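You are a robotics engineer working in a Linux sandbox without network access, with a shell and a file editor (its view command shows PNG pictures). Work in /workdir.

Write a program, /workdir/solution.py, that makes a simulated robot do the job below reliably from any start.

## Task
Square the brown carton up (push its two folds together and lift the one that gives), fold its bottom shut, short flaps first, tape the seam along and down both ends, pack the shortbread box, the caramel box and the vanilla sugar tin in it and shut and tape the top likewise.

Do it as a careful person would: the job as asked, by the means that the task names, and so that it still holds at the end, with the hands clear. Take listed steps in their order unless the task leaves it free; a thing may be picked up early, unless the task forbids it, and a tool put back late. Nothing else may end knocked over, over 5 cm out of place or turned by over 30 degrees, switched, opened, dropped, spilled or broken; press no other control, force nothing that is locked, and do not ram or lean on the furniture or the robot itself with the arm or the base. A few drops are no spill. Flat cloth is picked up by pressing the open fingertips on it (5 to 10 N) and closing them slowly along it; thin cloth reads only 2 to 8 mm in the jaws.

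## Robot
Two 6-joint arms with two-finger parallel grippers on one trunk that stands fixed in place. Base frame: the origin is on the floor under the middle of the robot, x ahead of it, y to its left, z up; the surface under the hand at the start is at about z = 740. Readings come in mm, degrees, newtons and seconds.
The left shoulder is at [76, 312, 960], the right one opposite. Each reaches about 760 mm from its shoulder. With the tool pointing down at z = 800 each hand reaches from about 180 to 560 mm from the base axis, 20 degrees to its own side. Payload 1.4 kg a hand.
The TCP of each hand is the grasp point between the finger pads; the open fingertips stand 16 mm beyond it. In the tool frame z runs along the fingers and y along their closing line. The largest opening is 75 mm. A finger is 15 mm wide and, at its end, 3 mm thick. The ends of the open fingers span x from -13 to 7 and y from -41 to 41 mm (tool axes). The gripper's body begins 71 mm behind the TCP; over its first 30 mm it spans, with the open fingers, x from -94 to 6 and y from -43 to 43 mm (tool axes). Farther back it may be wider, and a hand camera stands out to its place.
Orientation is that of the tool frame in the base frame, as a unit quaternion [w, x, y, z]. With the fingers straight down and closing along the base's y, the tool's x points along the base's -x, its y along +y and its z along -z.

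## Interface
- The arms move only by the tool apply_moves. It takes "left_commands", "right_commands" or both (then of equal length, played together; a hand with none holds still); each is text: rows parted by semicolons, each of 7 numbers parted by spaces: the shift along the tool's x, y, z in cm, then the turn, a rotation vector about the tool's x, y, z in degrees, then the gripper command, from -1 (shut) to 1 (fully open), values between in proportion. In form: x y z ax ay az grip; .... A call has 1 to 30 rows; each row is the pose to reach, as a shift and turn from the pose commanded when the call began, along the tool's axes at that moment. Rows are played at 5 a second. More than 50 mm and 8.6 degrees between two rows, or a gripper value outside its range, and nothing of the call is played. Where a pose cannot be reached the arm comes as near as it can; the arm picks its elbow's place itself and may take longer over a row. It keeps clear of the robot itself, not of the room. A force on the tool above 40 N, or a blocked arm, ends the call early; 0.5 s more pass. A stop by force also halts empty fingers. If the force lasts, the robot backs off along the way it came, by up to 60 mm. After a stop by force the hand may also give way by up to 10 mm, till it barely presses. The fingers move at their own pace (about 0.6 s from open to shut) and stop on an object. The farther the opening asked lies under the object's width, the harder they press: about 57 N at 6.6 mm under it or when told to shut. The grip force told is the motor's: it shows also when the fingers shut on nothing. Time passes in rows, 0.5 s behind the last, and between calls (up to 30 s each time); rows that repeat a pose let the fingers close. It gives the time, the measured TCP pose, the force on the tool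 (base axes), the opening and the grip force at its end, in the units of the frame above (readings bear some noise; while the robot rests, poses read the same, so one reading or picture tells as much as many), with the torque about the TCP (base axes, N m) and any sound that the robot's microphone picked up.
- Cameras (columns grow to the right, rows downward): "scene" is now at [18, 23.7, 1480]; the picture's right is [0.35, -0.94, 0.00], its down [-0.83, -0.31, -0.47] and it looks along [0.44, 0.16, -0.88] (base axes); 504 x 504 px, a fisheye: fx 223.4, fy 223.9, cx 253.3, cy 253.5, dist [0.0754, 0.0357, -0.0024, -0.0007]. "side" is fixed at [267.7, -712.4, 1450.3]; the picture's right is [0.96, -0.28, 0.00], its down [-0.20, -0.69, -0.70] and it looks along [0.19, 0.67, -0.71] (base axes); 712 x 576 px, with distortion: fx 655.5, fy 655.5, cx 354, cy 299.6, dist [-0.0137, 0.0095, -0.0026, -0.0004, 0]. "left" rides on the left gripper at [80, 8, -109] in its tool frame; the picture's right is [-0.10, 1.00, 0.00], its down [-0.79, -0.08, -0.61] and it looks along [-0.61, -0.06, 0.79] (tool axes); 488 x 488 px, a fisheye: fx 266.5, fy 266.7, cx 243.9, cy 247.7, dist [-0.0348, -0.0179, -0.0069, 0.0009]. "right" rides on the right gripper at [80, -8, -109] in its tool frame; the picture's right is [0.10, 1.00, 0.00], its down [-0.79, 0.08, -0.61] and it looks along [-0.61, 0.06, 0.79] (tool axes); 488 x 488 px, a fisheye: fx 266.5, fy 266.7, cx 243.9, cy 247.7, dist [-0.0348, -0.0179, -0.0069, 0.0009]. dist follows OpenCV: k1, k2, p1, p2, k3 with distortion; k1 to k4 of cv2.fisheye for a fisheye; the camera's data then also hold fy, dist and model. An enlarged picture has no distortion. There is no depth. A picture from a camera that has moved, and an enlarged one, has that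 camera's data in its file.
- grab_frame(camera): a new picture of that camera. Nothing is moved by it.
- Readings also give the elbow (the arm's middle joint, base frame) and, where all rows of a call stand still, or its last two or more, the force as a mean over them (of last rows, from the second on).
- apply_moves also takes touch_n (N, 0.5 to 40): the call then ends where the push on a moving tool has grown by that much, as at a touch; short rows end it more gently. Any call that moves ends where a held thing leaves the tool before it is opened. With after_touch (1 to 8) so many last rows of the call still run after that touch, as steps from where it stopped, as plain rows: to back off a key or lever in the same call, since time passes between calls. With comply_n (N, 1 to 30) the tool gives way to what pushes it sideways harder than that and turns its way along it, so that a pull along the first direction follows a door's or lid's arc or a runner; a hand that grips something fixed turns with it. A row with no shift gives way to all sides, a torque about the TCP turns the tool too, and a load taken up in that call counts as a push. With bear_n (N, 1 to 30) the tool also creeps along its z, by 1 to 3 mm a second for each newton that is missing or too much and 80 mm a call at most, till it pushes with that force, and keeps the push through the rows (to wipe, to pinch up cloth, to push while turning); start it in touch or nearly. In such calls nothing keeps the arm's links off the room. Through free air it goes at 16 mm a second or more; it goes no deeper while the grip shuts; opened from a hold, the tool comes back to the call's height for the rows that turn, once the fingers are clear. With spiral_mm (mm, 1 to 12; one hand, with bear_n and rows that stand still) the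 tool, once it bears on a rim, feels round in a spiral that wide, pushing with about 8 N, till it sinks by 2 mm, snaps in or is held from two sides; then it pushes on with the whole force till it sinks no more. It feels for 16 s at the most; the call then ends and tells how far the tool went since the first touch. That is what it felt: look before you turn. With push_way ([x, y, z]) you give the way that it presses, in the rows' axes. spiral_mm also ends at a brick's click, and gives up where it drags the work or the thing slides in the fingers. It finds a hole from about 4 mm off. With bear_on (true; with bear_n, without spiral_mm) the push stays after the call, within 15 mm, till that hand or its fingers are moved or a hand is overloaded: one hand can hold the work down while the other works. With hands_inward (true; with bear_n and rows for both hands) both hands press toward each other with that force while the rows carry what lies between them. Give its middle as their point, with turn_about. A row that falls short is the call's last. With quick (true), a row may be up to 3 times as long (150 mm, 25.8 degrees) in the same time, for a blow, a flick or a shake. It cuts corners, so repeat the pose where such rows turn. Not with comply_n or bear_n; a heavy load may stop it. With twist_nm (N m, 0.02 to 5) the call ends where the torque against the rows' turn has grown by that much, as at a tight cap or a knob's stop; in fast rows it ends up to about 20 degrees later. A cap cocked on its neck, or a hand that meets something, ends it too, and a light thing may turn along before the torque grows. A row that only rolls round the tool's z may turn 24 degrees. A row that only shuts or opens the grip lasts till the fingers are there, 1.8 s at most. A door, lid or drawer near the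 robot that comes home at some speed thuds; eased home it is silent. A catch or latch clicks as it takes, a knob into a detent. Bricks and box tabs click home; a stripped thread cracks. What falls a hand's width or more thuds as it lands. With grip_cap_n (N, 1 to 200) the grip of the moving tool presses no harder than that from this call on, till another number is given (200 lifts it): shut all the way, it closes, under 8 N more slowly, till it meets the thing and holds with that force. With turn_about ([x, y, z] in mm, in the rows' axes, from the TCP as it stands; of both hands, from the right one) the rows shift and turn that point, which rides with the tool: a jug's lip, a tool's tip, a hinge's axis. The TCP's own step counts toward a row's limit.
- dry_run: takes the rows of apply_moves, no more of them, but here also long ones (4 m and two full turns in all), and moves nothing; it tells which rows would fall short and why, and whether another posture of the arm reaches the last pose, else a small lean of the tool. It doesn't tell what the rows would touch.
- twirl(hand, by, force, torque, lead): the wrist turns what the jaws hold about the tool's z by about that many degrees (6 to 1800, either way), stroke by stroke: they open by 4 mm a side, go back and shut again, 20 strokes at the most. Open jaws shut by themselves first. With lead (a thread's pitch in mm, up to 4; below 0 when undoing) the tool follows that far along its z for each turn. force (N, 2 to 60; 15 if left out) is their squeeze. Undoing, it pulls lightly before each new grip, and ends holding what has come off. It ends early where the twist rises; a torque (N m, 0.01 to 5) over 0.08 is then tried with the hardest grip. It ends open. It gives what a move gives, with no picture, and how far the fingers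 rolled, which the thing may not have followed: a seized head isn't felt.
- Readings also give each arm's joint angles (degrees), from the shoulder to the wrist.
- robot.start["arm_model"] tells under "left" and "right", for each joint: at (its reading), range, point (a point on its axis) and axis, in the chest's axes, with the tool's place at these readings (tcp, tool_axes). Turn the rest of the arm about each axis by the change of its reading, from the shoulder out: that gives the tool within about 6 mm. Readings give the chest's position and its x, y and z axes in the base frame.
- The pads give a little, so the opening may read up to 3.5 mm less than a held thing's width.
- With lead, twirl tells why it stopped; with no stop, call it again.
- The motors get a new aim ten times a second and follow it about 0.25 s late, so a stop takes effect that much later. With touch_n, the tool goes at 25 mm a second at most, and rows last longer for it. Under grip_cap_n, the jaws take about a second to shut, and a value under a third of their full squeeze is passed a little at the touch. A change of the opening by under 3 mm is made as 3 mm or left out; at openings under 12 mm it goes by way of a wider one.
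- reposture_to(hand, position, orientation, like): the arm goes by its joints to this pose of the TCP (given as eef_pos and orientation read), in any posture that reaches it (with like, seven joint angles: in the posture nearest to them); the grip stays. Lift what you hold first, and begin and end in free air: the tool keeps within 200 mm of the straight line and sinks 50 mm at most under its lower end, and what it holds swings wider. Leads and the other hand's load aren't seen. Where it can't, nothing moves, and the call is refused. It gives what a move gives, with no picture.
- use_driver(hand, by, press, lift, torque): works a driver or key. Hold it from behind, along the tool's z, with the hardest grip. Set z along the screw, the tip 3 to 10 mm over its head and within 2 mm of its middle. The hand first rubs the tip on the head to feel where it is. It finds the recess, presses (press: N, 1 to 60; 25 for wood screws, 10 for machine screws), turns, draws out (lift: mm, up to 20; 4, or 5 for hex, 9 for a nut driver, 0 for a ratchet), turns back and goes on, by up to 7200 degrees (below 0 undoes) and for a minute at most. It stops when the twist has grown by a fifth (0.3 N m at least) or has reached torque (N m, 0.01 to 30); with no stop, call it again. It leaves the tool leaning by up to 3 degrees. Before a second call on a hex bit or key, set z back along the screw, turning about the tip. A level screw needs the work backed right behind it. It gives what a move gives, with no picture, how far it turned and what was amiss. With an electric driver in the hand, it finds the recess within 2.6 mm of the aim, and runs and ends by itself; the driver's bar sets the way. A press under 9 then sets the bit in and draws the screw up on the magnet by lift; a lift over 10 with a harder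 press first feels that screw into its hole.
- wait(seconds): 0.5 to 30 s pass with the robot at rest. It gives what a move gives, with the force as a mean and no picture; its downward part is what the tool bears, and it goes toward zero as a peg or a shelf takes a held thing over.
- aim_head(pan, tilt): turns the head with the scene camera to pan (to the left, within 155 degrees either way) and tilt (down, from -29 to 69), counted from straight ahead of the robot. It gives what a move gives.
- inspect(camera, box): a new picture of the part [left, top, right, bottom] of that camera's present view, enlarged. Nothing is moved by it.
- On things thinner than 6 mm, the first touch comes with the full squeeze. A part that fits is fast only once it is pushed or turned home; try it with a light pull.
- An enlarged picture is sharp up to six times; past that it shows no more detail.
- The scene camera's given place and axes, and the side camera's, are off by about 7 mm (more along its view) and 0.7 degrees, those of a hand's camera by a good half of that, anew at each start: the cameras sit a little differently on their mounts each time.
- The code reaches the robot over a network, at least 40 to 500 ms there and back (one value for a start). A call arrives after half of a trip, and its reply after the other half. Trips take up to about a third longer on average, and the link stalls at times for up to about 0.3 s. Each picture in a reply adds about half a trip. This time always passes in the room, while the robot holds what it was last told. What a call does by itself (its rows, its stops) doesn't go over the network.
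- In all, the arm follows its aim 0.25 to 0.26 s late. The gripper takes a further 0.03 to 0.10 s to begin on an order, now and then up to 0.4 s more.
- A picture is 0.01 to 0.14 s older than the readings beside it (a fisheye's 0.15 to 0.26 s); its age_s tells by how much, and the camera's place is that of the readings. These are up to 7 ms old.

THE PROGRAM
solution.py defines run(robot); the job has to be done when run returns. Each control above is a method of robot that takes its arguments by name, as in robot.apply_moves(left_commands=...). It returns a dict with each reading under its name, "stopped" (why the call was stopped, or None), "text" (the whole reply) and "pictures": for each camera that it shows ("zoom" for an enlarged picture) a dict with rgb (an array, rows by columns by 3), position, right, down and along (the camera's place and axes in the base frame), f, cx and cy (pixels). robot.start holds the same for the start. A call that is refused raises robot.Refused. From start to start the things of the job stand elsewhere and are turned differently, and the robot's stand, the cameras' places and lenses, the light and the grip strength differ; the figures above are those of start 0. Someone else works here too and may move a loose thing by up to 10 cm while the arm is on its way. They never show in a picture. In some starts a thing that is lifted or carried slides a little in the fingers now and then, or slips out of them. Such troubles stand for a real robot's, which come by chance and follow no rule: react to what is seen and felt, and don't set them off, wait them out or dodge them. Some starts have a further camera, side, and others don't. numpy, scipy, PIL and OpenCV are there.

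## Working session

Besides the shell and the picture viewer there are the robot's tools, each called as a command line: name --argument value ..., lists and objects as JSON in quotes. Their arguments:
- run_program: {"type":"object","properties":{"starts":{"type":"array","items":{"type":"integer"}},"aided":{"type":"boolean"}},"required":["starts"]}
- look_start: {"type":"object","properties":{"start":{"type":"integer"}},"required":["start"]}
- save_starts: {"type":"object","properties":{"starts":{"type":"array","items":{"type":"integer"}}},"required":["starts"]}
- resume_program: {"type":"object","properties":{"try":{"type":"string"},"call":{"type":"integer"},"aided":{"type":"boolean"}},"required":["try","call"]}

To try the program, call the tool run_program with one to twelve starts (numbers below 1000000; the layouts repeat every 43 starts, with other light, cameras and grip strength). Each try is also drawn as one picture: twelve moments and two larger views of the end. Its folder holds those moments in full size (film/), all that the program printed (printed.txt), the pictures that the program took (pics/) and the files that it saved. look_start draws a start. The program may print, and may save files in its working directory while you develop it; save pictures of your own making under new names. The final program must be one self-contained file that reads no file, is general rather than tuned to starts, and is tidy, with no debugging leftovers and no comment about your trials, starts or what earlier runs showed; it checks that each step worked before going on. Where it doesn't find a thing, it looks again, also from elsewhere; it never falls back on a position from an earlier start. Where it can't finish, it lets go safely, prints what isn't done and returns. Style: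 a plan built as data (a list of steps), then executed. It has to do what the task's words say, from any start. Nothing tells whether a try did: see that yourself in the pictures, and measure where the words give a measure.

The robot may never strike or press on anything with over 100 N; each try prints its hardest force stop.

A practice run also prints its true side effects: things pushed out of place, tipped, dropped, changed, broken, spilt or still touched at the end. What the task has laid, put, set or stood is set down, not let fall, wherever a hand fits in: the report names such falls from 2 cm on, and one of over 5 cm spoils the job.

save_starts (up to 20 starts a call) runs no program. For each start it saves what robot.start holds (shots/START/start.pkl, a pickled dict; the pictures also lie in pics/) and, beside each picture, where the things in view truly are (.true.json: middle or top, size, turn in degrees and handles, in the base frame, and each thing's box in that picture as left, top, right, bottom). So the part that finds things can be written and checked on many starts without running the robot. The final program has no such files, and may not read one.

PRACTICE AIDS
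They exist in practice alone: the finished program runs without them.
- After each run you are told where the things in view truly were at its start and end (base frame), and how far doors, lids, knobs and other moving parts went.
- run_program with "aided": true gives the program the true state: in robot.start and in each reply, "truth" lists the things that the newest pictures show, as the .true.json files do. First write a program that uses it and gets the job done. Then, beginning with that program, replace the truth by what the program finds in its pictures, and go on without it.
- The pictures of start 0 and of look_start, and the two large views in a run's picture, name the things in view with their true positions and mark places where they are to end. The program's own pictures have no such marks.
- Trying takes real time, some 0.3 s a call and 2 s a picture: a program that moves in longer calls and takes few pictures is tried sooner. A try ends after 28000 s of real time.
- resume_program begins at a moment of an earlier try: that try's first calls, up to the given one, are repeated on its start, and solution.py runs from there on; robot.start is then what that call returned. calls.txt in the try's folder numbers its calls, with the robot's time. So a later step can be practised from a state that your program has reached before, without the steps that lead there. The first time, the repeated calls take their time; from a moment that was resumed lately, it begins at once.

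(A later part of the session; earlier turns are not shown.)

```bash
cd /workdir/dev; cat job.py bench.py things.py dbg.py e.py
```

```text
# ---------------------------------------------------------------- the steps

class Job:
    def __init__(self, robot):
        self.rig = Rig(robot)
        self.bench = Bench(self.rig)
        self.planner = Planner(self.bench)

    def approach(self, look, plan):
        """Takes hands to where their strokes begin, and anew if the thing has been moved meanwhile."""
        pose = look()
        for attempt in range(4):
            planned, strokes = pose, plan(pose)
            for confirmed in (False, True):
                for hand, keys in strokes.items():
                    self.rig.travel(hand, poses_of(keys)[0])
                if confirmed:
                    return strokes
                pose = look()
                if np.any(np.array(planned.gap(pose)) > (5, 3)):
                    break
        raise Trouble("the thing does not stay in its place")

    def make_room(self):
        """Slides the flat carton to where a finger fits beside each of its folds."""
        rig, bench, planner = self.rig, self.bench, self.planner
        flat = bench.find_flat()
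        shifts = sorted(product(range(-60, 61, 20), range(-48, 49, 4)), key=np.linalg.norm)
        ease, shift = planner.best(shifts, lambda x, y: planner.squeezing(flat.along(x, y, 0))[0], 9)
        goal = flat.along(*shift, 0)
        for attempt in range(3):
            if planner.squeezing(flat)[0] > min(ease, 9) - 4:
                return
            how = planner.best(product((0, 30), (20, 10, 0)), lambda *how: planner.both(drag_strokes(flat, goal, *how)))[1]
            rig.set_jaws(0, *HANDS)
            rig.move(self.approach(bench.find_flat, lambda flat: drag_strokes(flat, goal, *how)), step=6)
            bench.carton = goal
            bench.aside(*HANDS)
            flat = bench.find_flat()

    def plant(self, hand, flat, how):
        """Sets a fingertip on the table beside a fold; it is there when it stands lower than on the carton."""
        def touch(gap):
            self.rig.go(hand, self.rig.sent[hand].moved(max(0, TABLE + 25 - self.rig.tip(hand)[2]) * Z),
                        beside_fold(flat, hand, gap, 22, *how), step=12)
            self.rig.go(hand, Key(beside_fold(flat, hand, gap, -4, *how), -4 * Z), step=6, hold=1)
            return self.rig.tip(hand)[2]

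        top = touch(-25)
        for gap in (8, 13, 4, 19, 0):
            level = touch(gap)
            if level < top - 3.5:
                return self.rig.correct(hand, (TABLE - level) * Z)
        raise Trouble("no room for a finger beside the carton's %s fold" % hand)

    def squeeze(self):
        rig, bench = self.rig, self.bench
        rig.set_jaws(0, *HANDS)
        how = self.planner.squeezing(bench.find_flat())[1]
        strokes = self.approach(bench.find_flat, lambda flat: squeeze_strokes(flat, *how))
        FRAME[0]=bench.carton
        for hand in HANDS:
            self.plant(hand, bench.carton, how)
        for stage in range(1, 7):
            rig.move({hand: keys[stage:stage + 1] for hand, keys in strokes.items()}, step=8)
            left, right = (bench.carton.local(rig.tip(hand)) for hand in HANDS)
            if left[1] - right[1] < 352 or left[2] > 7:
                raise Trouble("a finger has slipped off its fold")
        rig.move({hand: keys[7:] for hand, keys in strokes.items()}, step=9)
        bench.note_carton(bench.carton, tube_panels(45))
        bench.aside(*HANDS)
        bench.find_tube((2, *range(18, 66, 4)))
        if bench.skew < 15:
            raise Trouble("the carton has stayed flat")

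    def square(self):
        rig, bench = self.rig, self.bench

        def plan(tube):
            self.how = self.planner.overturning(tube, bench.skew)[1]
            return overturn_strokes(tube, bench.skew, *self.how)[0]

        rig.move(self.approach(bench.find_tube, plan), step=9)
        _, away, over = overturn_strokes(bench.carton, bench.skew, *self.how)
        state('up')
        rig.go("left", away, away.pose.moved(130 * Z + 60 * Y))
        state('left off')
        rig.go("right", *over[:2], step=7)
        rig.call("wait", seconds=15)
        state('over')
        rig.go("right", *over[2:], step=9)
        bench.note_carton(bench.carton.along(0, -self.how[0], 0), tube_panels(90))
        bench.aside(*HANDS)
        bench.find_tube(range(66, 112, 4), 30)

    def clamp(self, look, half, plan):
        """Takes the carton between both hands' fingertips along the path planned for it. Tells where it ends."""
        def strokes(start):
            paths.append(plan(start))
            return {hand: clamp_stroke(hand, paths[-1], *how) for hand, how in self.planner.clamping(paths[-1], half)[1].items()}

        rig, paths = self.rig, []
        rig.set_jaws(0, *HANDS)
        ways = self.approach(look, strokes)
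        for i in range(1,len(ways['left'])):
            rig.move({hand: keys[i:i+1] for hand, keys in ways.items()}, step=9); show(rig,str(i))
            if i>3: rig.look(); cstate()
        end = paths[-1][-1][0]
        return flat_pose(*end.p[:2], TABLE, math.degrees(math.atan2(-end.R[0, 1], end.R[1, 1])))

    def stand_up(self, height):
        bench, planner = self.bench, self.planner
        half, goal = (bench.length / 2, HALF[1] + 1.5), ground(planner.sealing_place(height))
        follows = (78, 66) if height == TALL else (70, 55)
        place = self.clamp(bench.find_tube, half, lambda start: planner.rolling(start, half, goal, follows))
        bench.height, bench.flaps = height, [0.0] * 4
        bench.note_carton(standing(place, height), carton_panels(bench.flaps, height))
        bench.aside(*HANDS)
        bench.find_carton(30)

    def lay_down(self):
        bench = self.bench
        half = (HALF[1] + 1.5, (TALL + CARD) / 2)
        place = self.clamp(lambda: ground(bench.find_carton()), half, lambda start: self.planner.rolling(start, half, start, (70, 55)))
        bench.skew, bench.length = 90, TALL + CARD
        bench.note_carton(place, tube_panels(90, bench.length))
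        bench.aside(*HANDS)
        bench.find_tube(shift=30)

    def fold(self, side, last):
        rig, bench = self.rig, self.bench

        def plan(carton):
            hand, *how = self.planner.folding(carton, side)[1]
            rig.set_jaws(0, hand)
            return {hand: fold_stroke(carton, side, last, *how)}

        (hand, keys), = self.approach(bench.find_carton, plan).items()
        rig.go(hand, *keys[1:], step=7)
        state('bent')
        if side % 2 == 0:
            rig.call("wait", seconds=20)
        rig.go(hand, *poses_of(keys[6:2:-1]), keys[3].pose.moved(45 * Z), step=12)
        bench.flaps[side] = 47 if side % 2 else 85
        bench.aside(hand)
        return bench.measure_flap(side, range(-6, 112, 3))


# ---------------------------------------------------------------- the bench

SURVEY_POSTURES = ((-4, 16, 107, 75, 40, -28), (-12, 5, 135, 25, 36, 48), (17, -26, 146, -3, 41, 58),
                   (20, -17, 149, 7, 90, 78), (54, 22, 107, 48, 144, 19), (45, 38, 75, 65, 113, -9),
                   (54, 51, 49, 62, 95, 40), (56, -26, 98, 78, 99, 16), (31, -1, 123, 19, 129, -31),
                   (67, 11, 118, 48, 114, -94))


class Bench:
    """What is known of the table and the things on it, and the looks that keep it up to date."""

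    def __init__(self, rig):
        self.rig, self.boxes = rig, rig.boxes
        self.edge, self.edges = None, None
        self.carton, self.height, self.flaps = None, TALL, [0.0] * 4
        self.skew, self.length = 0.0, TALL + FLAP

    def aside(self, *hands, wide=False):
        """Takes hands out of the head's view."""
        for hand in hands:
            s = SIGN[hand]
            self.rig.travel(hand, Pose((200, 560 * s, 1000), turn(Z, 60 * s) @ DOWN) if wide
                            else Pose((290, 390 * s, 1000), DOWN))

    def calibrate(self):
        rig = self.rig
        rig.adopt(rig.bias, Pose())
        self.boxes.update(low=(Pose((450, 0, 780)), vec(300, 700, 40)), high=(Pose((720, 0, 890)), vec(220, 700, 150)))
        rig.set_jaws(75, *HANDS)
        self.aside(*HANDS, wide=True)
        rig.call("aim_head", pan=0, tilt=58)
        rig.look()
        views = [rig.look(vec(450, y, TABLE), radius) for y, radius in ((-120, 340), (270, 350), (-480, 385))]
        shots = []
        for hand in HANDS:
            for q in SURVEY_POSTURES:
                rig.travel(hand, rig.bias[hand].true(tool_at(hand, q)))
                view = rig.snapshot(hand)
                shots.append((hand, rig.read(hand), view))
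            self.aside(hand, wide=True)
        rig.adopt(*calibrate(views, shots))

    def survey(self):
        """Finds the table's edge, the leaflet, and the goods and the gun with their boards."""
        self.aside(*HANDS, wide=True)
        view = self.rig.look()
        self.edge = table_edge(view)
        score, foot, lean = find_leaflet(Edges(view))
        if score < 0.5:
            raise Trouble("the leaflet was not found")
        sheet = vec(22, LEAFLET_WIDTH / 2, LEAFLET_HEIGHT / 2)
        self.boxes["leaflet"] = (foot * Pose(R=turn(Y, lean))).along(20, 0, sheet[2]), sheet
        middle = [self.find_goods(name, view) for name in GOODS][1]
        for name, size, load in (("goods board", GOODS_BOARD, middle), ("gun board", GUN_BOARD, self.find_gun(view))):
            guess = flat_pose(*load.p[:2], TABLE + size[2] / 2, load.yaw)
            self.boxes[name] = self.find(name, [Shape(block(size / 2)[-1:])], guess, 30, 12, 0.4)[0], size / 2
        for name in ("low", "high"):
            self.boxes.pop(name, None)

    def find(self, name, shapes, guess, shift, swing, needed):
        """The pose of the best of some shapes, and its number; it is sought farther afield if need be."""
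        size = np.linalg.norm(shapes[0].wire[:, :3], axis=1).max()
        for attempt in range(3):
            if attempt:
                self.aside(*HANDS, wide=True)
                shift, swing = max(shift, 125), max(swing, 35)
            view = self.rig.look(guess.p, size + 0.6 * shift) if attempt < 2 else self.look_over(guess.p)
            self.edges = Edges(view)
            fits = [fit(self.edges, shape, guess, shift, swing, 5 + shift / 45) for shape in shapes]
            best = int(np.argmax([score for score, _ in fits]))
            if fits[best][0] > needed:
                return fits[best][1], best
        raise Trouble("the %s was not found" % name)

    def look_over(self, point):
        """A picture of a place by the camera of the nearer hand."""
        hand = "left" if point[1] > 0 else "right"
        out = unit((point - arm_base(hand)) * (1, 1, 0))
        reach = min(380.0, (point - arm_base(hand)) @ out)
        self.rig.travel(hand, Pose(arm_base(hand) + reach * out + 70 * Z, aim(out - Z, out + Z)))
        view = self.rig.glance(hand)
        self.aside(hand, wide=True)
        return view

    def find_goods(self, name, view=None):
        size, colour = GOODS[name]
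        guess = spot(view or self.rig.look(), colour, BOARD_TOP + 0.7 * size[2])
        pose = self.find(name, [Shape(block(size / 2))], flat_pose(*guess[:2], BOARD_TOP + size[2] / 2, 0), 12, 90, 0.3)[0]
        self.boxes[name] = pose, size / 2
        return pose

    def find_gun(self, view=None, guess=None):
        if guess is None:
            guess, shift = flat_pose(*spot(view or self.rig.look(), RED, 795)[:2], GUN_LEVEL, 0), 120
        else:
            shift = 20
        pose = self.find("tape gun", [GUN], guess, shift, 10 + shift / 4, 0.45)[0]
        self.boxes["gun"] = pose, vec(155, 62, 29)
        return pose

    def note_carton(self, pose, panels):
        corners = np.array([corner + a * u + b * v for corner, u, v in panels for a in (0, 1) for b in (0, 1)])
        low, high = corners.min(0), corners.max(0)
        self.carton, self.boxes["carton"] = pose, (pose.along(*(low + high) / 2), (high - low) / 2)
        return pose

    def find_flat(self):
        """The flat carton, by the middle of the wall that stays on the table."""
        known = self.carton is not None
        guess = self.carton.along(0, -75, 0) if known else flat_pose(410, -150, TABLE, -5)
        pose = self.find("flat carton", [FLAT_CARTON], guess, *((20, 8) if known else (140, 35)), 0.35)[0]
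        return self.note_carton(pose.along(0, 75, 0), tube_panels(2))

    def find_tube(self, skews=None, shift=20):
        """The lying, opened carton; its skew is one of some, or as it was."""
        skews = [self.skew] if skews is None else list(skews)
        pose, best = self.find("lying carton", [Shape(tube_panels(skew, self.length)) for skew in skews], self.carton, shift, 10, 0.3)
        self.skew = skews[best]
        return self.note_carton(pose, tube_panels(self.skew, self.length))

    def find_carton(self, shift=20):
        """The standing carton, with its flaps as they are known to be."""
        panels = carton_panels(self.flaps, self.height)
        return self.note_carton(self.find("carton", [Shape(panels)], self.carton, shift, shift / 2, 0.3)[0], panels)

    def measure_flap(self, side, angles):
        """Finds which of some angles a flap has come to rest at."""
        def score(angle):
            panels = carton_panels([angle if k == side else self.flaps[k] for k in range(4)], self.height)
            corner, u, v = panels[4 + side]
            wire = np.vstack([line(corner + v, corner + u + v, 4), line(corner, corner + v, 4), line(corner + u, corner + u + v, 4)])
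            wire = wire[unhidden(wire[:, :3], self.carton.local(self.edges.view.pose.p), panels)]
            return self.edges.at(self.carton.at(wire[:, :3]), wire[:, 3:] @ self.carton.R.T, 1.5) if len(wire) else 0.0

        self.find_carton()
        self.flaps[side] = max(angles, key=score)
        return self.flaps[side]


# ---------------------------------------------------------------- the things

BOARD_TOP = TABLE + 9.0
GOODS = {"shortbread box": (vec(130, 55, 40), (220, 25, 0.2)),
         "caramel box": (vec(100, 50, 35), (46, 10, 0.48)),
         "vanilla sugar tin": (vec(85, 55, 38), (148, 45, 0.15))}
RED = (342, 28, 0.36)
GOODS_BOARD, GUN_BOARD = vec(165, 300, 9), vec(350, 190, 9)
LEAFLET_WIDTH, LEAFLET_HEIGHT = 424.0, 305.0
FLAT_CARTON = Shape(wire=np.vstack(
    [line((x, a, 10), (x, b, 10)) for x in (-126, 126) for a, b in ((-185, 35), (39, 186))]
    + [line((-126, y, 5), (126, y, 5)) for y in (-185, 186)]
    + [line((x, y, 10), (x + 75, y, 10), 4) for x in (-126, 51) for y in (35, 39)]))
GUN_LEVEL = BOARD_TOP + 29.0
GUN_HUB, GUN_ROLLER = vec(43, 8, 24), vec(143, -52, 0)
GUN = Shape(wire=np.vstack([ring(GUN_HUB, 37.5), ring(GUN_HUB, 54), ring(GUN_ROLLER + 27 * Z, 11, 2),
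                            line((-145, -29, 12), (-20, -29, 12)), line((-145, -5, -12), (-20, -5, -12))]))


def coloured(rgb, colour):
    """Which pixels have a colour, given as its hue, the hue's tolerance and the least saturation."""
    hue, saturation, value = cv2.split(cv2.cvtColor(rgb.astype(np.float32) / 255, cv2.COLOR_RGB2HSV))
    return (np.abs(wrap(hue - colour[0])) < colour[1]) & (saturation > colour[2]) & (value > 0.12)


def spot(view, colour, z):
    """The middle, taken at a height, of the patch of a colour that stands out most."""
    points = level_grid((200, 750), (-780, 520), z, 3.0)
    mask = coloured(view.sample(points), colour).astype(np.float32)
    patches = cv2.GaussianBlur(mask, (0, 0), 3)
    peak = (cv2.GaussianBlur(mask, (0, 0), 6) - 1.5 * cv2.GaussianBlur(mask, (0, 0), 25)).argmax()
    labels = ndimage.label(patches >= min(0.35, patches.flat[peak]))[0]
    return points[labels == labels.flat[peak]].mean(0)


def table_edge(view):
    """How near to the robot the table's top is seen to reach."""
    points = level_grid((160, 350), (-500, 300), TABLE, 2.0)
    shade = ndimage.gaussian_filter(np.log(view.sample(points)[..., 0] + 10.0), (1, 6))
    rise = np.percentile(shade[6:] - shade[:-6], 30, axis=1)
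    return points[np.nonzero(rise > min(0.12, 0.6 * rise.max()))[0].max(), 0, 0] + 2.0


def find_leaflet(edges):
    def sheet(lean):
        return Shape([(vec(0, -LEAFLET_WIDTH / 2, 0), LEAFLET_WIDTH * Y, turn(Y, lean) @ Z * LEAFLET_HEIGHT)])

    return max((fit(edges, sheet(lean), flat_pose(650, -150, TABLE + 2, 0), 200, 25, 12) + (lean,)
                for lean in range(24, 42, 3)), key=lambda result: result[0])


# ======================= dev only
np.set_printoptions(precision=1, suppress=True, linewidth=200)
TRUTH = {}; CALLS=[0]; FRAME=[Pose()]
def fm(v,n=0): return '('+' '.join('%.*f'%(n,x) for x in v)+')'
_call=Rig.call
def _counted(self,name,**a):
    r=_call(self,name,**a); CALLS[0]+=1
    for t in r.get('truth') or []: TRUTH[t['name'].replace('brown carton ', '').replace('brown ','')] = t
    if r.get('stopped') and 'touch_n' not in a: print('   !stop',CALLS[0],str(r['stopped'])[:70]); show(self,'',st=True)
    for l in r['text'].split('\n'):
        if any(w in l for w in ('out of reach','leant','slid','slip','left the')) or l.startswith('heard') and set(l[6:].replace(',',' ').split())-{'rip'}: print('   !',CALLS[0],l[:130])
    return r
Rig.call=_counted
def show(rig, tag='', hands=HANDS, st=False):
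    s = '%-7s' % (tag,); F=FRAME[0]
    for h in hands:
        p = rig.pose(h)
        s += ' %s%s F%s' % (h[0].upper(), fm(F.local(p.at(0,0,16))), fm(rig.force(h)@F.R))
        if 0.3<rig.opening(h)<74: s+=' o%.1f'%rig.opening(h)
    print(s, end='' if st else '\n')
    if st: state('',keys=st)
def state(tag='', keys=True):
    T=TRUTH; s = ' <%s> ' % tag
    if 'carton' in T: s += 'c%s y%.0f t%s ' % (fm(FRAME[0].local(T['carton']['centre'])), T['carton']['yaw'], T['carton']['tilt'])
    for k in sorted(T, key=lambda k: k.split()[::-1]):
        if 'now' in T[k]:
            n=''.join(w[0] for w in k.split()[:2])
            if (keys is True and (abs(T[k]['now'])>2 and n not in('bw','rw') or n=='lw')) or (keys is not True and n in keys): s += '%s=%.0f ' % (n, T[k]['now'])
    print(s)
def ctruth():
    """middle of the walls; x toward the left wall, y toward the back wall"""
    g=lambda n:vec(*TRUTH[n]['centre'])
    l,r=g('left wall'),g('right wall'); c=(l+r)/2; x=unit(l-r); y=g('back wall')-g('carton'); y=unit(y-x*(x@y))
    return Pose(c,np.column_stack([x,y,np.cross(x,y)]))
def gtruth():
    g=TRUTH['red tape gun']; c=vec(*g['centre']); h=vec(*g['handles'][0])-c
    return flat_pose(*c, math.degrees(math.atan2(-h[1],-h[0]))-10.4)
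SIDE=[None]
def side(rig,point,size):
    if SIDE[0] is None:
        try: SIDE[0]=View(rig.call('grab_frame',camera='side')['pictures']['side'])
        except Exception: SIDE[0]=False
    v=SIDE[0]
    if not v: return
    uv=v.project(np.array(point,float)); r=size/2*v.f[0]/np.linalg.norm(point-v.pose.p)
    rig.call('inspect',camera='side',box=[int(a) for a in (max(0,uv[0]-r*1.23),max(0,uv[1]-r),min(712,uv[0]+r*1.23),min(576,uv[1]+r))])
def ck(job,name):
    import pickle,base64,io,zlib
    rig=job.rig; keep=rig.robot,rig.now; rig.robot=rig.now=None
    if rig.head is not None: rig.head.rgb=None
    G=globals()
    class P(pickle.Pickler):
        def persistent_id(self,o): return o.__name__ if isinstance(o,type) and G.get(o.__name__) is o and o.__module__==__name__ else None
    b=io.BytesIO(); P(b).dump((CALLS[0],FRAME[0],job)); rig.robot,rig.now=keep
    open('ck_%s.txt'%name,'w').write("{'calls':%d,'data':%r}"%(CALLS[0],base64.b64encode(zlib.compress(b.getvalue())).decode())); print('ck',name,CALLS[0])
def boot(robot):
    import pickle,base64,io,zlib
    if 'RESUME' not in globals(): return Job(robot)
    G=globals()
    class U(pickle.Unpickler):
        def persistent_load(self,n): return G[n]
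    CALLS[0],FRAME[0],old=U(io.BytesIO(zlib.decompress(base64.b64decode(RESUME['data'])))).load()
    job=Job(robot)
    for new,o in ((job.rig,old.rig),(job.bench,old.bench),(job,old)):
        new.__dict__.update({k:v for k,v in o.__dict__.items() if k not in('rig','bench','robot','now')})
    return job
def struth(H):
    c=ctruth(); x=c.R[:,0]*(1 if c.R[1,0]>0 else -1)
    return flat_pose(*c.p[:2],740+H,math.degrees(math.atan2(x[1],x[0])))
_find=Bench.find; _fit=fit; SC=[]; QUIET=[False]
def fit(*a,**k):
    r=_fit(*a,**k); SC.append(r[0]); return r
def _f(self,name,shapes,guess,shift,swing,needed):
    SC.clear(); P,k=_find(self,name,shapes,guess,shift,swing,needed); T=None
    try:
        if name=='carton': T=struth(self.height)
        elif 'carton' in name:
            c=TRUTH['carton']; T=flat_pose(*c['centre'][:2],740,wrap(c['yaw']+90,180))
            if 'flat' in name: T=T.along(0,-75,0)
        elif name=='tape gun': T=gtruth()
        elif name in TRUTH: T=flat_pose(*TRUTH[name]['centre'],TRUTH[name]['yaw'])
    except KeyError: pass
    if not QUIET[0] or len(SC)>len(shapes): print('  see %s %s sc %.2f%s k%d'%(name[:9],fm([*P.p[:2],P.yaw]),max(SC[-len(shapes):]),' (retry %.2f)'%max(SC[:len(shapes)]) if len(SC)>len(shapes) else '',k), '' if T is None else 'err '+fm([*(P.p-T.p)[:2],wrap(P.yaw-T.yaw,180)],1))
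    return P,k
Bench.find=_f
def spy(cls,name):
    f=getattr(cls,name); depth=spy.depth
    def g(self,*a,**k):
        depth[0]+=1
        try: r=f(self,*a,**k)
        finally: depth[0]-=1
        if depth[0]==0 and not QUIET[0]: print('  plan',name,('%.0f'%r[0],r[1]) if isinstance(r,tuple) else r)
        return r
    setattr(cls,name,g)
spy.depth=[0]
for n in('folding','taping','sealing_place','overturning','clamping'): spy(Planner,n)
def tip_angle():
    c=ctruth(); return c
def cstate(tag=''):
    c=ctruth(); x=c.R[:,0]; f=cross(x,Z); print('   <%s> mid%s head %.0f roll %.0f ang %.0f lw %.0f'%(tag,fm(c.p),math.degrees(math.atan2(x[1],x[0])),math.degrees(math.asin(x[2])),math.degrees(math.atan2(c.R[:,1]@f,c.R[2,1])),TRUTH['left wall']['now']))
def run(robot):
    job=boot(robot); rig,b=job.rig,job.bench; FRAME[0]=Pose()
    job.stand_up(TALL); ck(job,'stood')
    for k,last in ((0,130),(2,130),(1,95),(3,95)):
        state('flap %d'%job.fold(k,last)); ck(job,'f%d'%k)
```

```bash
cd /workdir/dev; cat see.py; cat old/strokes_flappinch.py | sed -n '/def .*pinch\|def .*stand\|def .*carry/,/^$/p' | head -80; grep -n "def " old/strokes_flappinch.py old/plan_flappinch.py; cat lib.py off.py
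```

```text
# ---------------------------------------------------------------- fitting shapes to pictures

def outline(corner, u, v, pitch=6.0):
    """Points along a rectangle's rim, each with its direction."""
    return np.vstack([line(corner, corner + u, pitch), line(corner + v, corner + u + v, pitch),
                      line(corner, corner + v, pitch), line(corner + u, corner + u + v, pitch)])


def line(a, b, pitch=6.0):
    a, b = vec(*a), vec(*b)
    n = max(2, int(np.linalg.norm(b - a) / pitch))
    return np.hstack([a + (np.arange(n)[:, None] + 0.5) / n * (b - a), np.tile(unit(b - a), (n, 1))])


def ring(centre, radius, pitch=5.0):
    t = np.arange(0, 2 * math.pi, pitch / radius)
    spokes = np.column_stack([np.cos(t), np.sin(t), 0 * t])
    return np.hstack([vec(*centre) + radius * spokes, np.cross(Z, spokes)])


def block(half, centre=(0, 0, 0)):
    """The six faces of a box, each as a corner and two sides."""
    sides = np.diag(2.0 * vec(*half))
    low = vec(*centre) - half
    return [(low + far * sides[i], sides[i - 1], sides[i - 2]) for i in range(3) for far in (0, 1)]


def unhidden(points, eye, panels):
    """Which points an eye sees past opaque rectangles."""
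    seen = np.ones(len(points), bool)
    for corner, u, v in panels:
        normal = unit(np.cross(u, v))
        own, far = (points - corner) @ normal, (eye - corner) @ normal
        hit = points + (eye - points) * (own / (own - far + 1e-9))[:, None] - corner
        a, b = hit @ u / (u @ u), hit @ v / (v @ v)
        seen &= ~((own * far < 0) & (np.abs(own) > 0.5) & (a > 0) & (a < 1) & (b > 0) & (b < 1))
    return seen


class Shape:
    """Edges to look for and the panels that may hide them, in the thing's own frame."""

    def __init__(self, panels=(), wire=None):
        self.panels = list(panels)
        wire = np.vstack([outline(*panel) for panel in self.panels]) if wire is None else wire
        self.wire = wire[np.unique(np.round(wire[:, :3] / 2), axis=0, return_index=True)[1]]

    def seen_from(self, eye):
        return self.wire[unhidden(self.wire[:, :3], eye, self.panels)]


def placed(panels, frame):
    return [(frame.at(corner), frame.R @ u, frame.R @ v) for corner, u, v in panels]


class Edges:
    """How clearly a picture shows an edge of each direction at each pixel, from 0 to 1."""

    BINS = 16

    def __init__(self, view):
        self.view = view
        r, g, b = cv2.split(np.log(view.rgb.astype(np.float32) + 10))
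        layers = [cv2.GaussianBlur((r + g + b) / 3, (0, 0), 0.9)]
        layers += [cv2.GaussianBlur(c, (0, 0), 1.2) for c in (1.5 * (r - g), 0.8 * (g - b))]
        du, dv = (np.stack([cv2.Sobel(c, cv2.CV_32F, *d) for c in layers]) for d in ((1, 0), (0, 1)))
        along = [np.linalg.norm(du * math.cos(t) + dv * math.sin(t), axis=0)
                 for t in np.arange(self.BINS) * math.pi / self.BINS]
        grain = np.median(along[0])
        self.sharp = []
        for k in range(self.BINS):
            edge = np.maximum(along[k - self.BINS // 2] - along[k] - 0.5 * grain, 0)
            edge = np.maximum(edge - 0.7 * cv2.GaussianBlur(edge, (0, 0), 3), 0)
            self.sharp.append(edge / (edge + 2.5 * grain))
        self.maps = {0: np.array(self.sharp)}

    def spread(self, pixels):
        if pixels not in self.maps:
            disc = cv2.getStructuringElement(cv2.MORPH_ELLIPSE, (2 * pixels + 1,) * 2)
            self.maps[pixels] = np.array([cv2.GaussianBlur(cv2.dilate(cv2.blur(m, (2, 2)), disc), (0, 0), pixels / 2)
                                          for m in self.sharp])
        return self.maps[pixels]

    def at(self, points, directions, slack=0.0):
        """The mean strength of the edges at those points that can be seen, or within a slack of them."""
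        view = self.view
        uv = view.project(points)
        d = view.project(points + directions) - uv
        bins = np.round(np.arctan2(d[..., 1], d[..., 0]) * self.BINS / math.pi) % self.BINS
        pixels = int(round(slack * view.f[0] / np.linalg.norm(points.reshape(-1, 3).mean(0) - view.pose.p)))
        strength = ndimage.map_coordinates(self.spread(pixels), [bins, uv[..., 1], uv[..., 0]], order=int(pixels < 2))
        clear = ndimage.map_coordinates(view.clear, [uv[..., 1], uv[..., 0]], order=0)
        return np.sum(strength * clear, -1) / np.maximum(np.sum(clear, -1), 0.4 * clear.shape[-1] + 1e-9)

    def score(self, wire, frames, slack=0.0):
        """The same for a wire that is put at each row of x, y, z and yaw."""
        scores = []
        for part in np.array_split(frames, 1 + len(frames) * len(wire) // 300000):
            R = Rotation.from_rotvec(np.radians(part[:, 3:]) * Z).as_matrix().transpose(0, 2, 1)
            scores.append(self.at(wire[:, :3] @ R + part[:, None, :3], wire[:, 3:] @ R, slack))
        return np.concatenate(scores)


def lattice(shift, shift_step, swing, swing_step):
    steps = [np.arange(-int(span / step + 0.5), int(span / step + 0.5) + 1) * step
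             for span, step in ((shift, shift_step), (shift, shift_step), (0, 1), (swing, swing_step))]
    return np.stack(np.meshgrid(*steps), -1).reshape(-1, 4)


def fit(edges, shape, guess, shift, swing, step=6.0):
    """The level pose near a guess at which a shape's edges match a picture best, and how well."""
    def wire_at(row):
        return shape.seen_from(flat_pose(*row).local(edges.view.pose.p))

    per_mm = math.degrees(1 / np.percentile(np.linalg.norm(shape.wire[:, :2], axis=1), 80))
    rows = vec(*guess.p, guess.yaw) + lattice(shift, step, swing, step * per_mm)
    wire = wire_at(vec(*guess.p, guess.yaw))
    scores = edges.score(wire[::1 + len(wire) // 90], rows, 0.6 * step)
    results = []
    while len(results) < 6 and scores.max() > 0:
        row = rows[scores.argmax()]
        scores[np.max(np.abs(rows - row) / (1, 1, 1, per_mm), axis=1) < 2.1 * step] = 0
        for fine in (step / 2, step / 4, 0.6):
            near = row + lattice(2 * fine, fine, 2 * fine * per_mm, fine * per_mm)
            found = edges.score(wire_at(row), near, 0.6 * fine * (fine > 2))
            row = near[found.argmax()]
        results.append((found.max(), flat_pose(*row)))
    return max(results, key=lambda result: result[0], default=(0.0, guess))
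def pinch_stroke(path, side, facing, roll, bend=0.0, sag=0.0):
    """Comes on to a flap, pinches it and carries the carton along a path of its poses.

old/strokes_flappinch.py:16:def hinge(carton, side):
old/strokes_flappinch.py:21:def on_flap(crease, angle, radius, along=0.0):
old/strokes_flappinch.py:25:def flap_panel(side, angle):
old/strokes_flappinch.py:30:def carton_panels(flaps, height):
old/strokes_flappinch.py:36:def laid(height):
old/strokes_flappinch.py:41:def tube_panels(skew):
old/strokes_flappinch.py:49:def finger(flat, along, y, z, lean, tilt):
old/strokes_flappinch.py:54:def drag_strokes(flat, goal, along, tilt):
old/strokes_flappinch.py:62:def beside_fold(flat, hand, gap, z, along, tilt):
old/strokes_flappinch.py:66:def squeeze_strokes(flat, along, tilt):
old/strokes_flappinch.py:80:def overturn_strokes(tube, skew, shift, along, tilt):
old/strokes_flappinch.py:85:    def crest(angle, slid, out=0.0, push=0.0, pin=0.0):
old/strokes_flappinch.py:91:    def foot(y, z, lean=-30, push=0.0):
old/strokes_flappinch.py:105:def clamp_strokes(path, spot, lean, tilt, follow, roll):
old/strokes_flappinch.py:109:        def key(share, pose, gap, push, lift=0.0):
old/strokes_flappinch.py:120:def flap_grip(carton, side, facing, roll, bend=0.0):
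old/strokes_flappinch.py:125:def pinch_stroke(path, side, facing, roll, bend=0.0, sag=0.0):
old/strokes_flappinch.py:137:def tipped(carton, height, angle, side=1):
old/strokes_flappinch.py:142:def raising(lying, goal, height, start):
old/strokes_flappinch.py:149:def shifting(carton, goal):
old/strokes_flappinch.py:153:def fold_stroke(carton, side, last, roll, tilt, slope):
old/strokes_flappinch.py:189:def gun_grip(lean, working=True):
old/strokes_flappinch.py:194:def gun_balls(grip):
old/strokes_flappinch.py:198:def gun_at(carton, along, up, slant):
old/strokes_flappinch.py:204:def tape_stroke(carton, grip, places):
old/strokes_flappinch.py:217:def hold_stroke(carton, pitch, yaw):
old/strokes_flappinch.py:224:def pin_stroke(carton, roll, along, lean, heading):
old/plan_flappinch.py:8:def poses_of(keys):
old/plan_flappinch.py:15:    def __init__(self, bench):
old/plan_flappinch.py:18:    def ease(self, hand, keys, opening=0.0, carried=(), beside=(), panels=(), ignore=()):
old/plan_flappinch.py:38:    def both(self, strokes):
old/plan_flappinch.py:42:    def best(options, judge, wanted=AMPLE):
old/plan_flappinch.py:51:    def footing(self, frame, half, ignore=()):
old/plan_flappinch.py:58:    def folding(self, carton, side, wanted=AMPLE):
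old/plan_flappinch.py:67:    def taping(self, carton, wanted=AMPLE):
old/plan_flappinch.py:69:        def running(lean):
old/plan_flappinch.py:73:        def helping(stroke, places):
old/plan_flappinch.py:88:    def sealing(self, carton, wanted):
old/plan_flappinch.py:94:    def sealing_place(self, height):
old/plan_flappinch.py:107:    def squeezing(self, flat):
old/plan_flappinch.py:113:    def overturning(self, tube, skew):
old/plan_flappinch.py:115:        def judge(shift, *how):
old/plan_flappinch.py:123:    def shifting(self, carton, goal):
old/plan_flappinch.py:129:    def raising(self, lying, height, goal):
old/plan_flappinch.py:131:        def keys(place, *grip):
old/plan_flappinch.py:134:        def judge(place, sag, hand, *grip):
from off import *
import time
DEBUG={}
for f in ['rig.py']+open('/workdir/dev/parts.txt').read().split(): exec(compile(open('/workdir/dev/'+f).read(),f,'exec'))
def calibrated(s):
    D=data(s); x,p,R=pickle.load(open('/workdir/dev/cache/cal%d.pkl'%s,'rb')); fix=Pose(p,R); D['bias']={'left':Bias('left',x[:20]),'right':Bias('right',x[20:40])}
    def V(d): v=View(d); v.pose=fix*v.pose; return v
    D['scene']=V(D['scene']); D['survey']=[V(v) for v in D['survey']]; D['close']={k:V(v) for k,v in D['close'].items()}
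    H=[]
    for h,d,p,R in D['hands']: v=View(d); v.pose=D['bias'][h].camera(Pose(p,R),v.pose); H.append((h,v))
    D['hands']=H; return D
def gunT(D):
    g=D['truth']['red tape gun']; c=vec(*g['centre']); h=vec(*g['handles'][0])-c
    return flat_pose(*c, math.degrees(math.atan2(-h[1],-h[0]))-10.4)
def cartonT(D):
    c=D['truth']['carton']; return flat_pose(c['centre'][0], c['centre'][1], 740, wrap(c['yaw'] + 90, 180))
def draw(v,shape,P,im=None,c=(0,255,0)):
    im=im or Image.fromarray(v.rgb); d=ImageDraw.Draw(im)
    for u in v.project(P.at(shape.seen_from(P.local(v.pose.p))[:,:3])): d.point(tuple(u+.5),fill=c)
    return im
def worlds():
    W=pickle.load(open('/workdir/dev/cache/worlds.pkl','rb'))
    for w in W.values(): w['boxes']={k:(Pose(p,R),h) for k,(p,R,h) in w['boxes'].items()}; w['gun']=Pose(*w['gun']); w['flat']=Pose(*w['flat'])
    return W
def planner(w):
    class B: pass
    b=B(); b.boxes=dict(w['boxes']); b.boxes['gun']=(w['gun'],vec(155,62,29)); b.edge=w['edge']; return Planner(b)
import json,glob,os,sys
from base import *
from PIL import Image, ImageDraw
np.set_printoptions(precision=1,suppress=True,linewidth=200)
def rundir(n): return glob.glob('/workdir/runs/%03d_*'%n)[0]
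def load(path):
    d=json.load(open(path[:-4]+'.json')); d['rgb']=np.array(Image.open(path).convert('RGB')); return View(d)
def pic(n,k,cam='*'): return load(glob.glob(rundir(n)+'/pics/%03d_%s.png'%(k,cam))[0])
def rect(v,frame,xs,ys,scale=2,grid=20):
    """rectify on frame's xy plane; image right=+x, down=+y"""
    gx,gy=np.meshgrid(np.arange(xs[0],xs[1],1/scale),np.arange(ys[0],ys[1],1/scale))
    im=Image.fromarray(v.sample(frame.at(np.stack([gx,gy,0*gx],-1))))
    d=ImageDraw.Draw(im,'RGBA')
    if grid:
        for x in range(int(math.ceil(xs[0]/grid))*grid,int(xs[1]),grid):
            d.line([((x-xs[0])*scale,0),((x-xs[0])*scale,im.height)],fill=(0,255,255,160 if x==0 else 60)); d.text(((x-xs[0])*scale+2,0),str(x),fill=(255,255,0))
        for y in range(int(math.ceil(ys[0]/grid))*grid,int(ys[1]),grid):
            d.line([(0,(y-ys[0])*scale),(im.width,(y-ys[0])*scale)],fill=(0,255,255,160 if y==0 else 60)); d.text((0,(y-ys[0])*scale+1),str(y),fill=(255,255,0))
    return im
def sheet(ims,cols=3,out='/tmp/a.png'):
    ims=[Image.fromarray(i) if isinstance(i,np.ndarray) else i for i in ims]
    w=max(i.width for i in ims); h=max(i.height for i in ims)
    W=Image.new('RGB',(w*min(cols,len(ims)),h*((len(ims)+cols-1)//cols)))
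    for k,i in enumerate(ims): W.paste(i,(w*(k%cols),h*(k//cols)))
    W.save(out)
import pickle
STARTS=[0,1,2,4,5,6,7,9,13,14,16]
def data(s): return pickle.load(open('/workdir/runs/054_start%d/cal.pkl'%s,'rb'))
```

```bash
cd /workdir; ls runs | tail -12; cat runs/064_start2/printed.txt | cut -c1-200; cat runs/063_start2/printed.txt | cut -c1-200 | tail -40
```

```text
054_start9
055_start2
056_start13
056_start2
057_start2
058_start2
059_start2
060_start2
061_start2
062_start2
063_start2
064_start2
  plan sealing_place [420.0 -170.0 916.5 | x -0.42 0.91 0.00 | z 0.00 0.00 1.00]
  see lying car (370 -200 -5) sc 0.60 k0 err (-0.2 1.9 0.1)
  plan clamping ('-50', {'right': (0, 45, 39)})
  plan clamping ('-50', {'right': (0, 45, 33)})
  plan clamping ('-50', {'right': (0, 45, 39)})
  plan clamping ('-16', {'right': (90, 35, 78)})
  plan clamping ('-50', {'right': (0, 45, 39)})
  plan clamping ('0', {'right': (0, 35, 78), 'left': (0, 45, 33)})
  plan clamping ('-50', {'right': (0, 45, 39)})
  plan clamping ('-50', {'right': (0, 45, 33)})
  plan clamping ('-50', {'right': (0, 45, 39)})
  plan clamping ('-16', {'right': (90, 35, 78)})
  plan clamping ('-50', {'right': (0, 45, 39)})
  plan clamping ('-50', {'right': (0, 45, 33)})
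  plan clamping ('-50', {'right': (0, 45, 39)})
  plan clamping ('0', {'right': (0, 35, 78), 'left': (0, 45, 33)})
  plan clamping ('-50', {'right': (0, 45, 39)})
  plan clamping ('-50', {'right': (0, 45, 33)})
  plan clamping ('-2', {'right': (60, 45, 84)})
  plan clamping ('8', {'right': (30, 45, 78), 'left': (0, 45, 33)})
  plan clamping ('8', {'right': (30, 45, 78), 'left': (0, 45, 33)})
  see lying car (370 -200 -5) sc 0.61 k0 err (-0.2 1.9 0.1)
1       L(391 -69 837) F(-0 0 -0) R(370 -331 838) F(-0 -1 2)
2       L(391 -88 840) F(-2 4 0) R(370 -315 838) F(0 -2 1)
3       L(390 -89 841) F(0 6 1) R(370 -314 838) F(-1 -6 -0)
4       L(391 -102 875) F(0 2 0) R(365 -305 859) F(1 -2 -1)
   <> mid(368 -183 827) head 84 roll -8 ang -0 lw 56
5       L(353 -93 911) F(3 -2 0) R(340 -280 907) F(-1 1 0)
   <> mid(348 -152 816) head 83 roll 0 ang 0 lw 77
6       L(381 -74 906) F(-4 1 -1) R(396 -265 909) F(-3 2 -0)
   <> mid(348 -152 816) head 83 roll 0 ang 0 lw 77
7       L(382 -76 897) F(0 0 1) R(397 -266 900) F(0 1 0)
   <> mid(348 -152 816) head 83 roll 0 ang 0 lw 77
8       L(407 -76 887) F(-2 1 0) R(424 -263 888) F(-2 0 1)
   <> mid(350 -160 816) head 83 roll 1 ang 1 lw 71
9       L(430 -74 864) F(-4 1 1) R(449 -258 869) F(-3 1 1)
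   <> mid(348 -176 808) head 84 roll 1 ang 1 lw 57
10      L(436 -52 854) F(3 -1 -1) R(457 -282 855) F(-3 2 1)
   <> mid(346 -185 801) head 83 roll 1 ang 1 lw 49
11      L(434 -21 871) F(2 -1 0) R(462 -317 876) F(-1 2 -0)
   <> mid(346 -174 808) head 83 roll 1 ang 0 lw 59
Traceback (most recent call last):
  File "solution.py", line 1659, in run
    job.stand_up(TALL); ck(job,'stood')
    ~~~~~~~~~~~~^^^^^^
  File "solution.py", line 1526, in stand_up
    bench.find_carton(30)
    ~~~~~~~~~~~~~~~~~^^^^
  File "solution.py", line 1241, in find_carton
    return self.note_carton(self.find("carton", [Shape(panels)], self.carton, shift, shift / 2, 0.3)[0], panels)
                            ~~~~~~~~~^^^^^^^^^^^^^^^^^^^^^^^^^^^^^^^^^^^^^^^^^^^^^^^^^^^^^^^^^^^^^^^
  File "solution.py", line 1629, in _f
    SC.clear(); P,k=_find(self,name,shapes,guess,shift,swing,needed); T=None
                    ~~~~~^^^^^^^^^^^^^^^^^^^^^^^^^^^^^^^^^^^^^^^^^^^
  File "solution.py", line 1184, in find
    view = self.rig.look(guess.p, size + 0.6 * shift) if attempt < 2 else self.look_over(guess.p)
                                                                          ~~~~~~~~~~~~~~^^^^^^^^^
  File "solution.py", line 1197, in look_over
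    self.rig.travel(hand, Pose(arm_base(hand) + reach * out + 70 * Z, aim(out - Z, out + Z)))
    ~~~~~~~~~~~~~~~^^^^^^^^^^^^^^^^^^^^^^^^^^^^^^^^^^^^^^^^^^^^^^^^^^^^^^^^^^^^^^^^^^^^^^^^^^
  File "solution.py", line 512, in travel
    raise Trouble("out of the %s arm's reach" % hand)
<run_path>.Trouble: out of the right arm's reach
  see lying car (373 -135 -4) sc 0.54 k0 err (-0.4 2.7 -0.2)
  plan overturning ('6', (65, -25, 15))
  see lying car (373 -135 -4) sc 0.55 k0 err (-0.4 2.7 -0.2)
 <up> c(9 -69 2) y-94 t0 lw=105 
 <left off> c(8 -70 2) y-94 t0 lw=110 
 <over> c(8 -62 2) y-95 t0 lw=133 
  see lying car (370 -200 -5) sc 0.63 k6 err (-0.2 1.9 0.1)
 <square 90> c(8 -62 2) y-95 t0 lw=90 
ck square 129
  plan sealing_place [420.0 -170.0 916.5 | x -0.42 0.91 0.00 | z 0.00 0.00 1.00]
-12.315826781880068 (45, 35, 0, -40)
1       L(344 -67 760) F(-1 1 0) R(323 -330 760) F(-0 -0 1)
   <> mid(370 -202 819) head 85 roll 0 ang 0 lw 90
2       L(345 -81 762) F(-0 5 1) R(326 -316 760) F(-1 -4 -1)
   <> mid(373 -202 820) head 85 roll -0 ang -0 lw 90
3       L(344 -83 763) F(0 11 1) R(325 -314 761) F(-0 -10 -0)
   <> mid(374 -202 820) head 85 roll -0 ang 0 lw 90
4       L(335 -85 808) F(1 8 -2) R(327 -316 815) F(0 -7 -1)
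   <> mid(370 -202 866) head 88 roll -3 ang 2 lw 86
5       L(327 -97 851) F(-1 5 -2) R(344 -327 864) F(-2 -4 0)
   <> mid(372 -210 913) head 93 roll -5 ang 1 lw 84
6       L(313 -106 881) F(-0 4 -2) R(367 -330 895) F(-1 -4 -0)
   <> mid(375 -210 943) head 102 roll -5 ang 1 lw 83
7       L(310 -97 900) F(-3 6 -2) R(396 -312 913) F(4 -8 -0)
   <> mid(386 -192 962) head 111 roll -5 ang 1 lw 83
8       L(315 -91 905) F(-3 6 -1) R(417 -298 914) F(1 -6 1)
   <> mid(397 -179 966) head 115 roll -4 ang 1 lw 85
9       L(318 -98 909) F(-1 2 0) R(413 -292 910) F(2 -2 -2)
   <> mid(395 -168 867) head 118 roll -22 ang 6 lw 63
10      L(317 -92 905) F(1 -1 0) R(416 -299 903) F(-1 2 -0)
   <> mid(386 -174 818) head 115 roll 0 ang -0 lw 80
11      L(306 -67 912) F(0 -1 -1) R(440 -328 910) F(-2 -0 -0)
   <> mid(386 -174 818) head 115 roll 0 ang -0 lw 80
ck up 151
```

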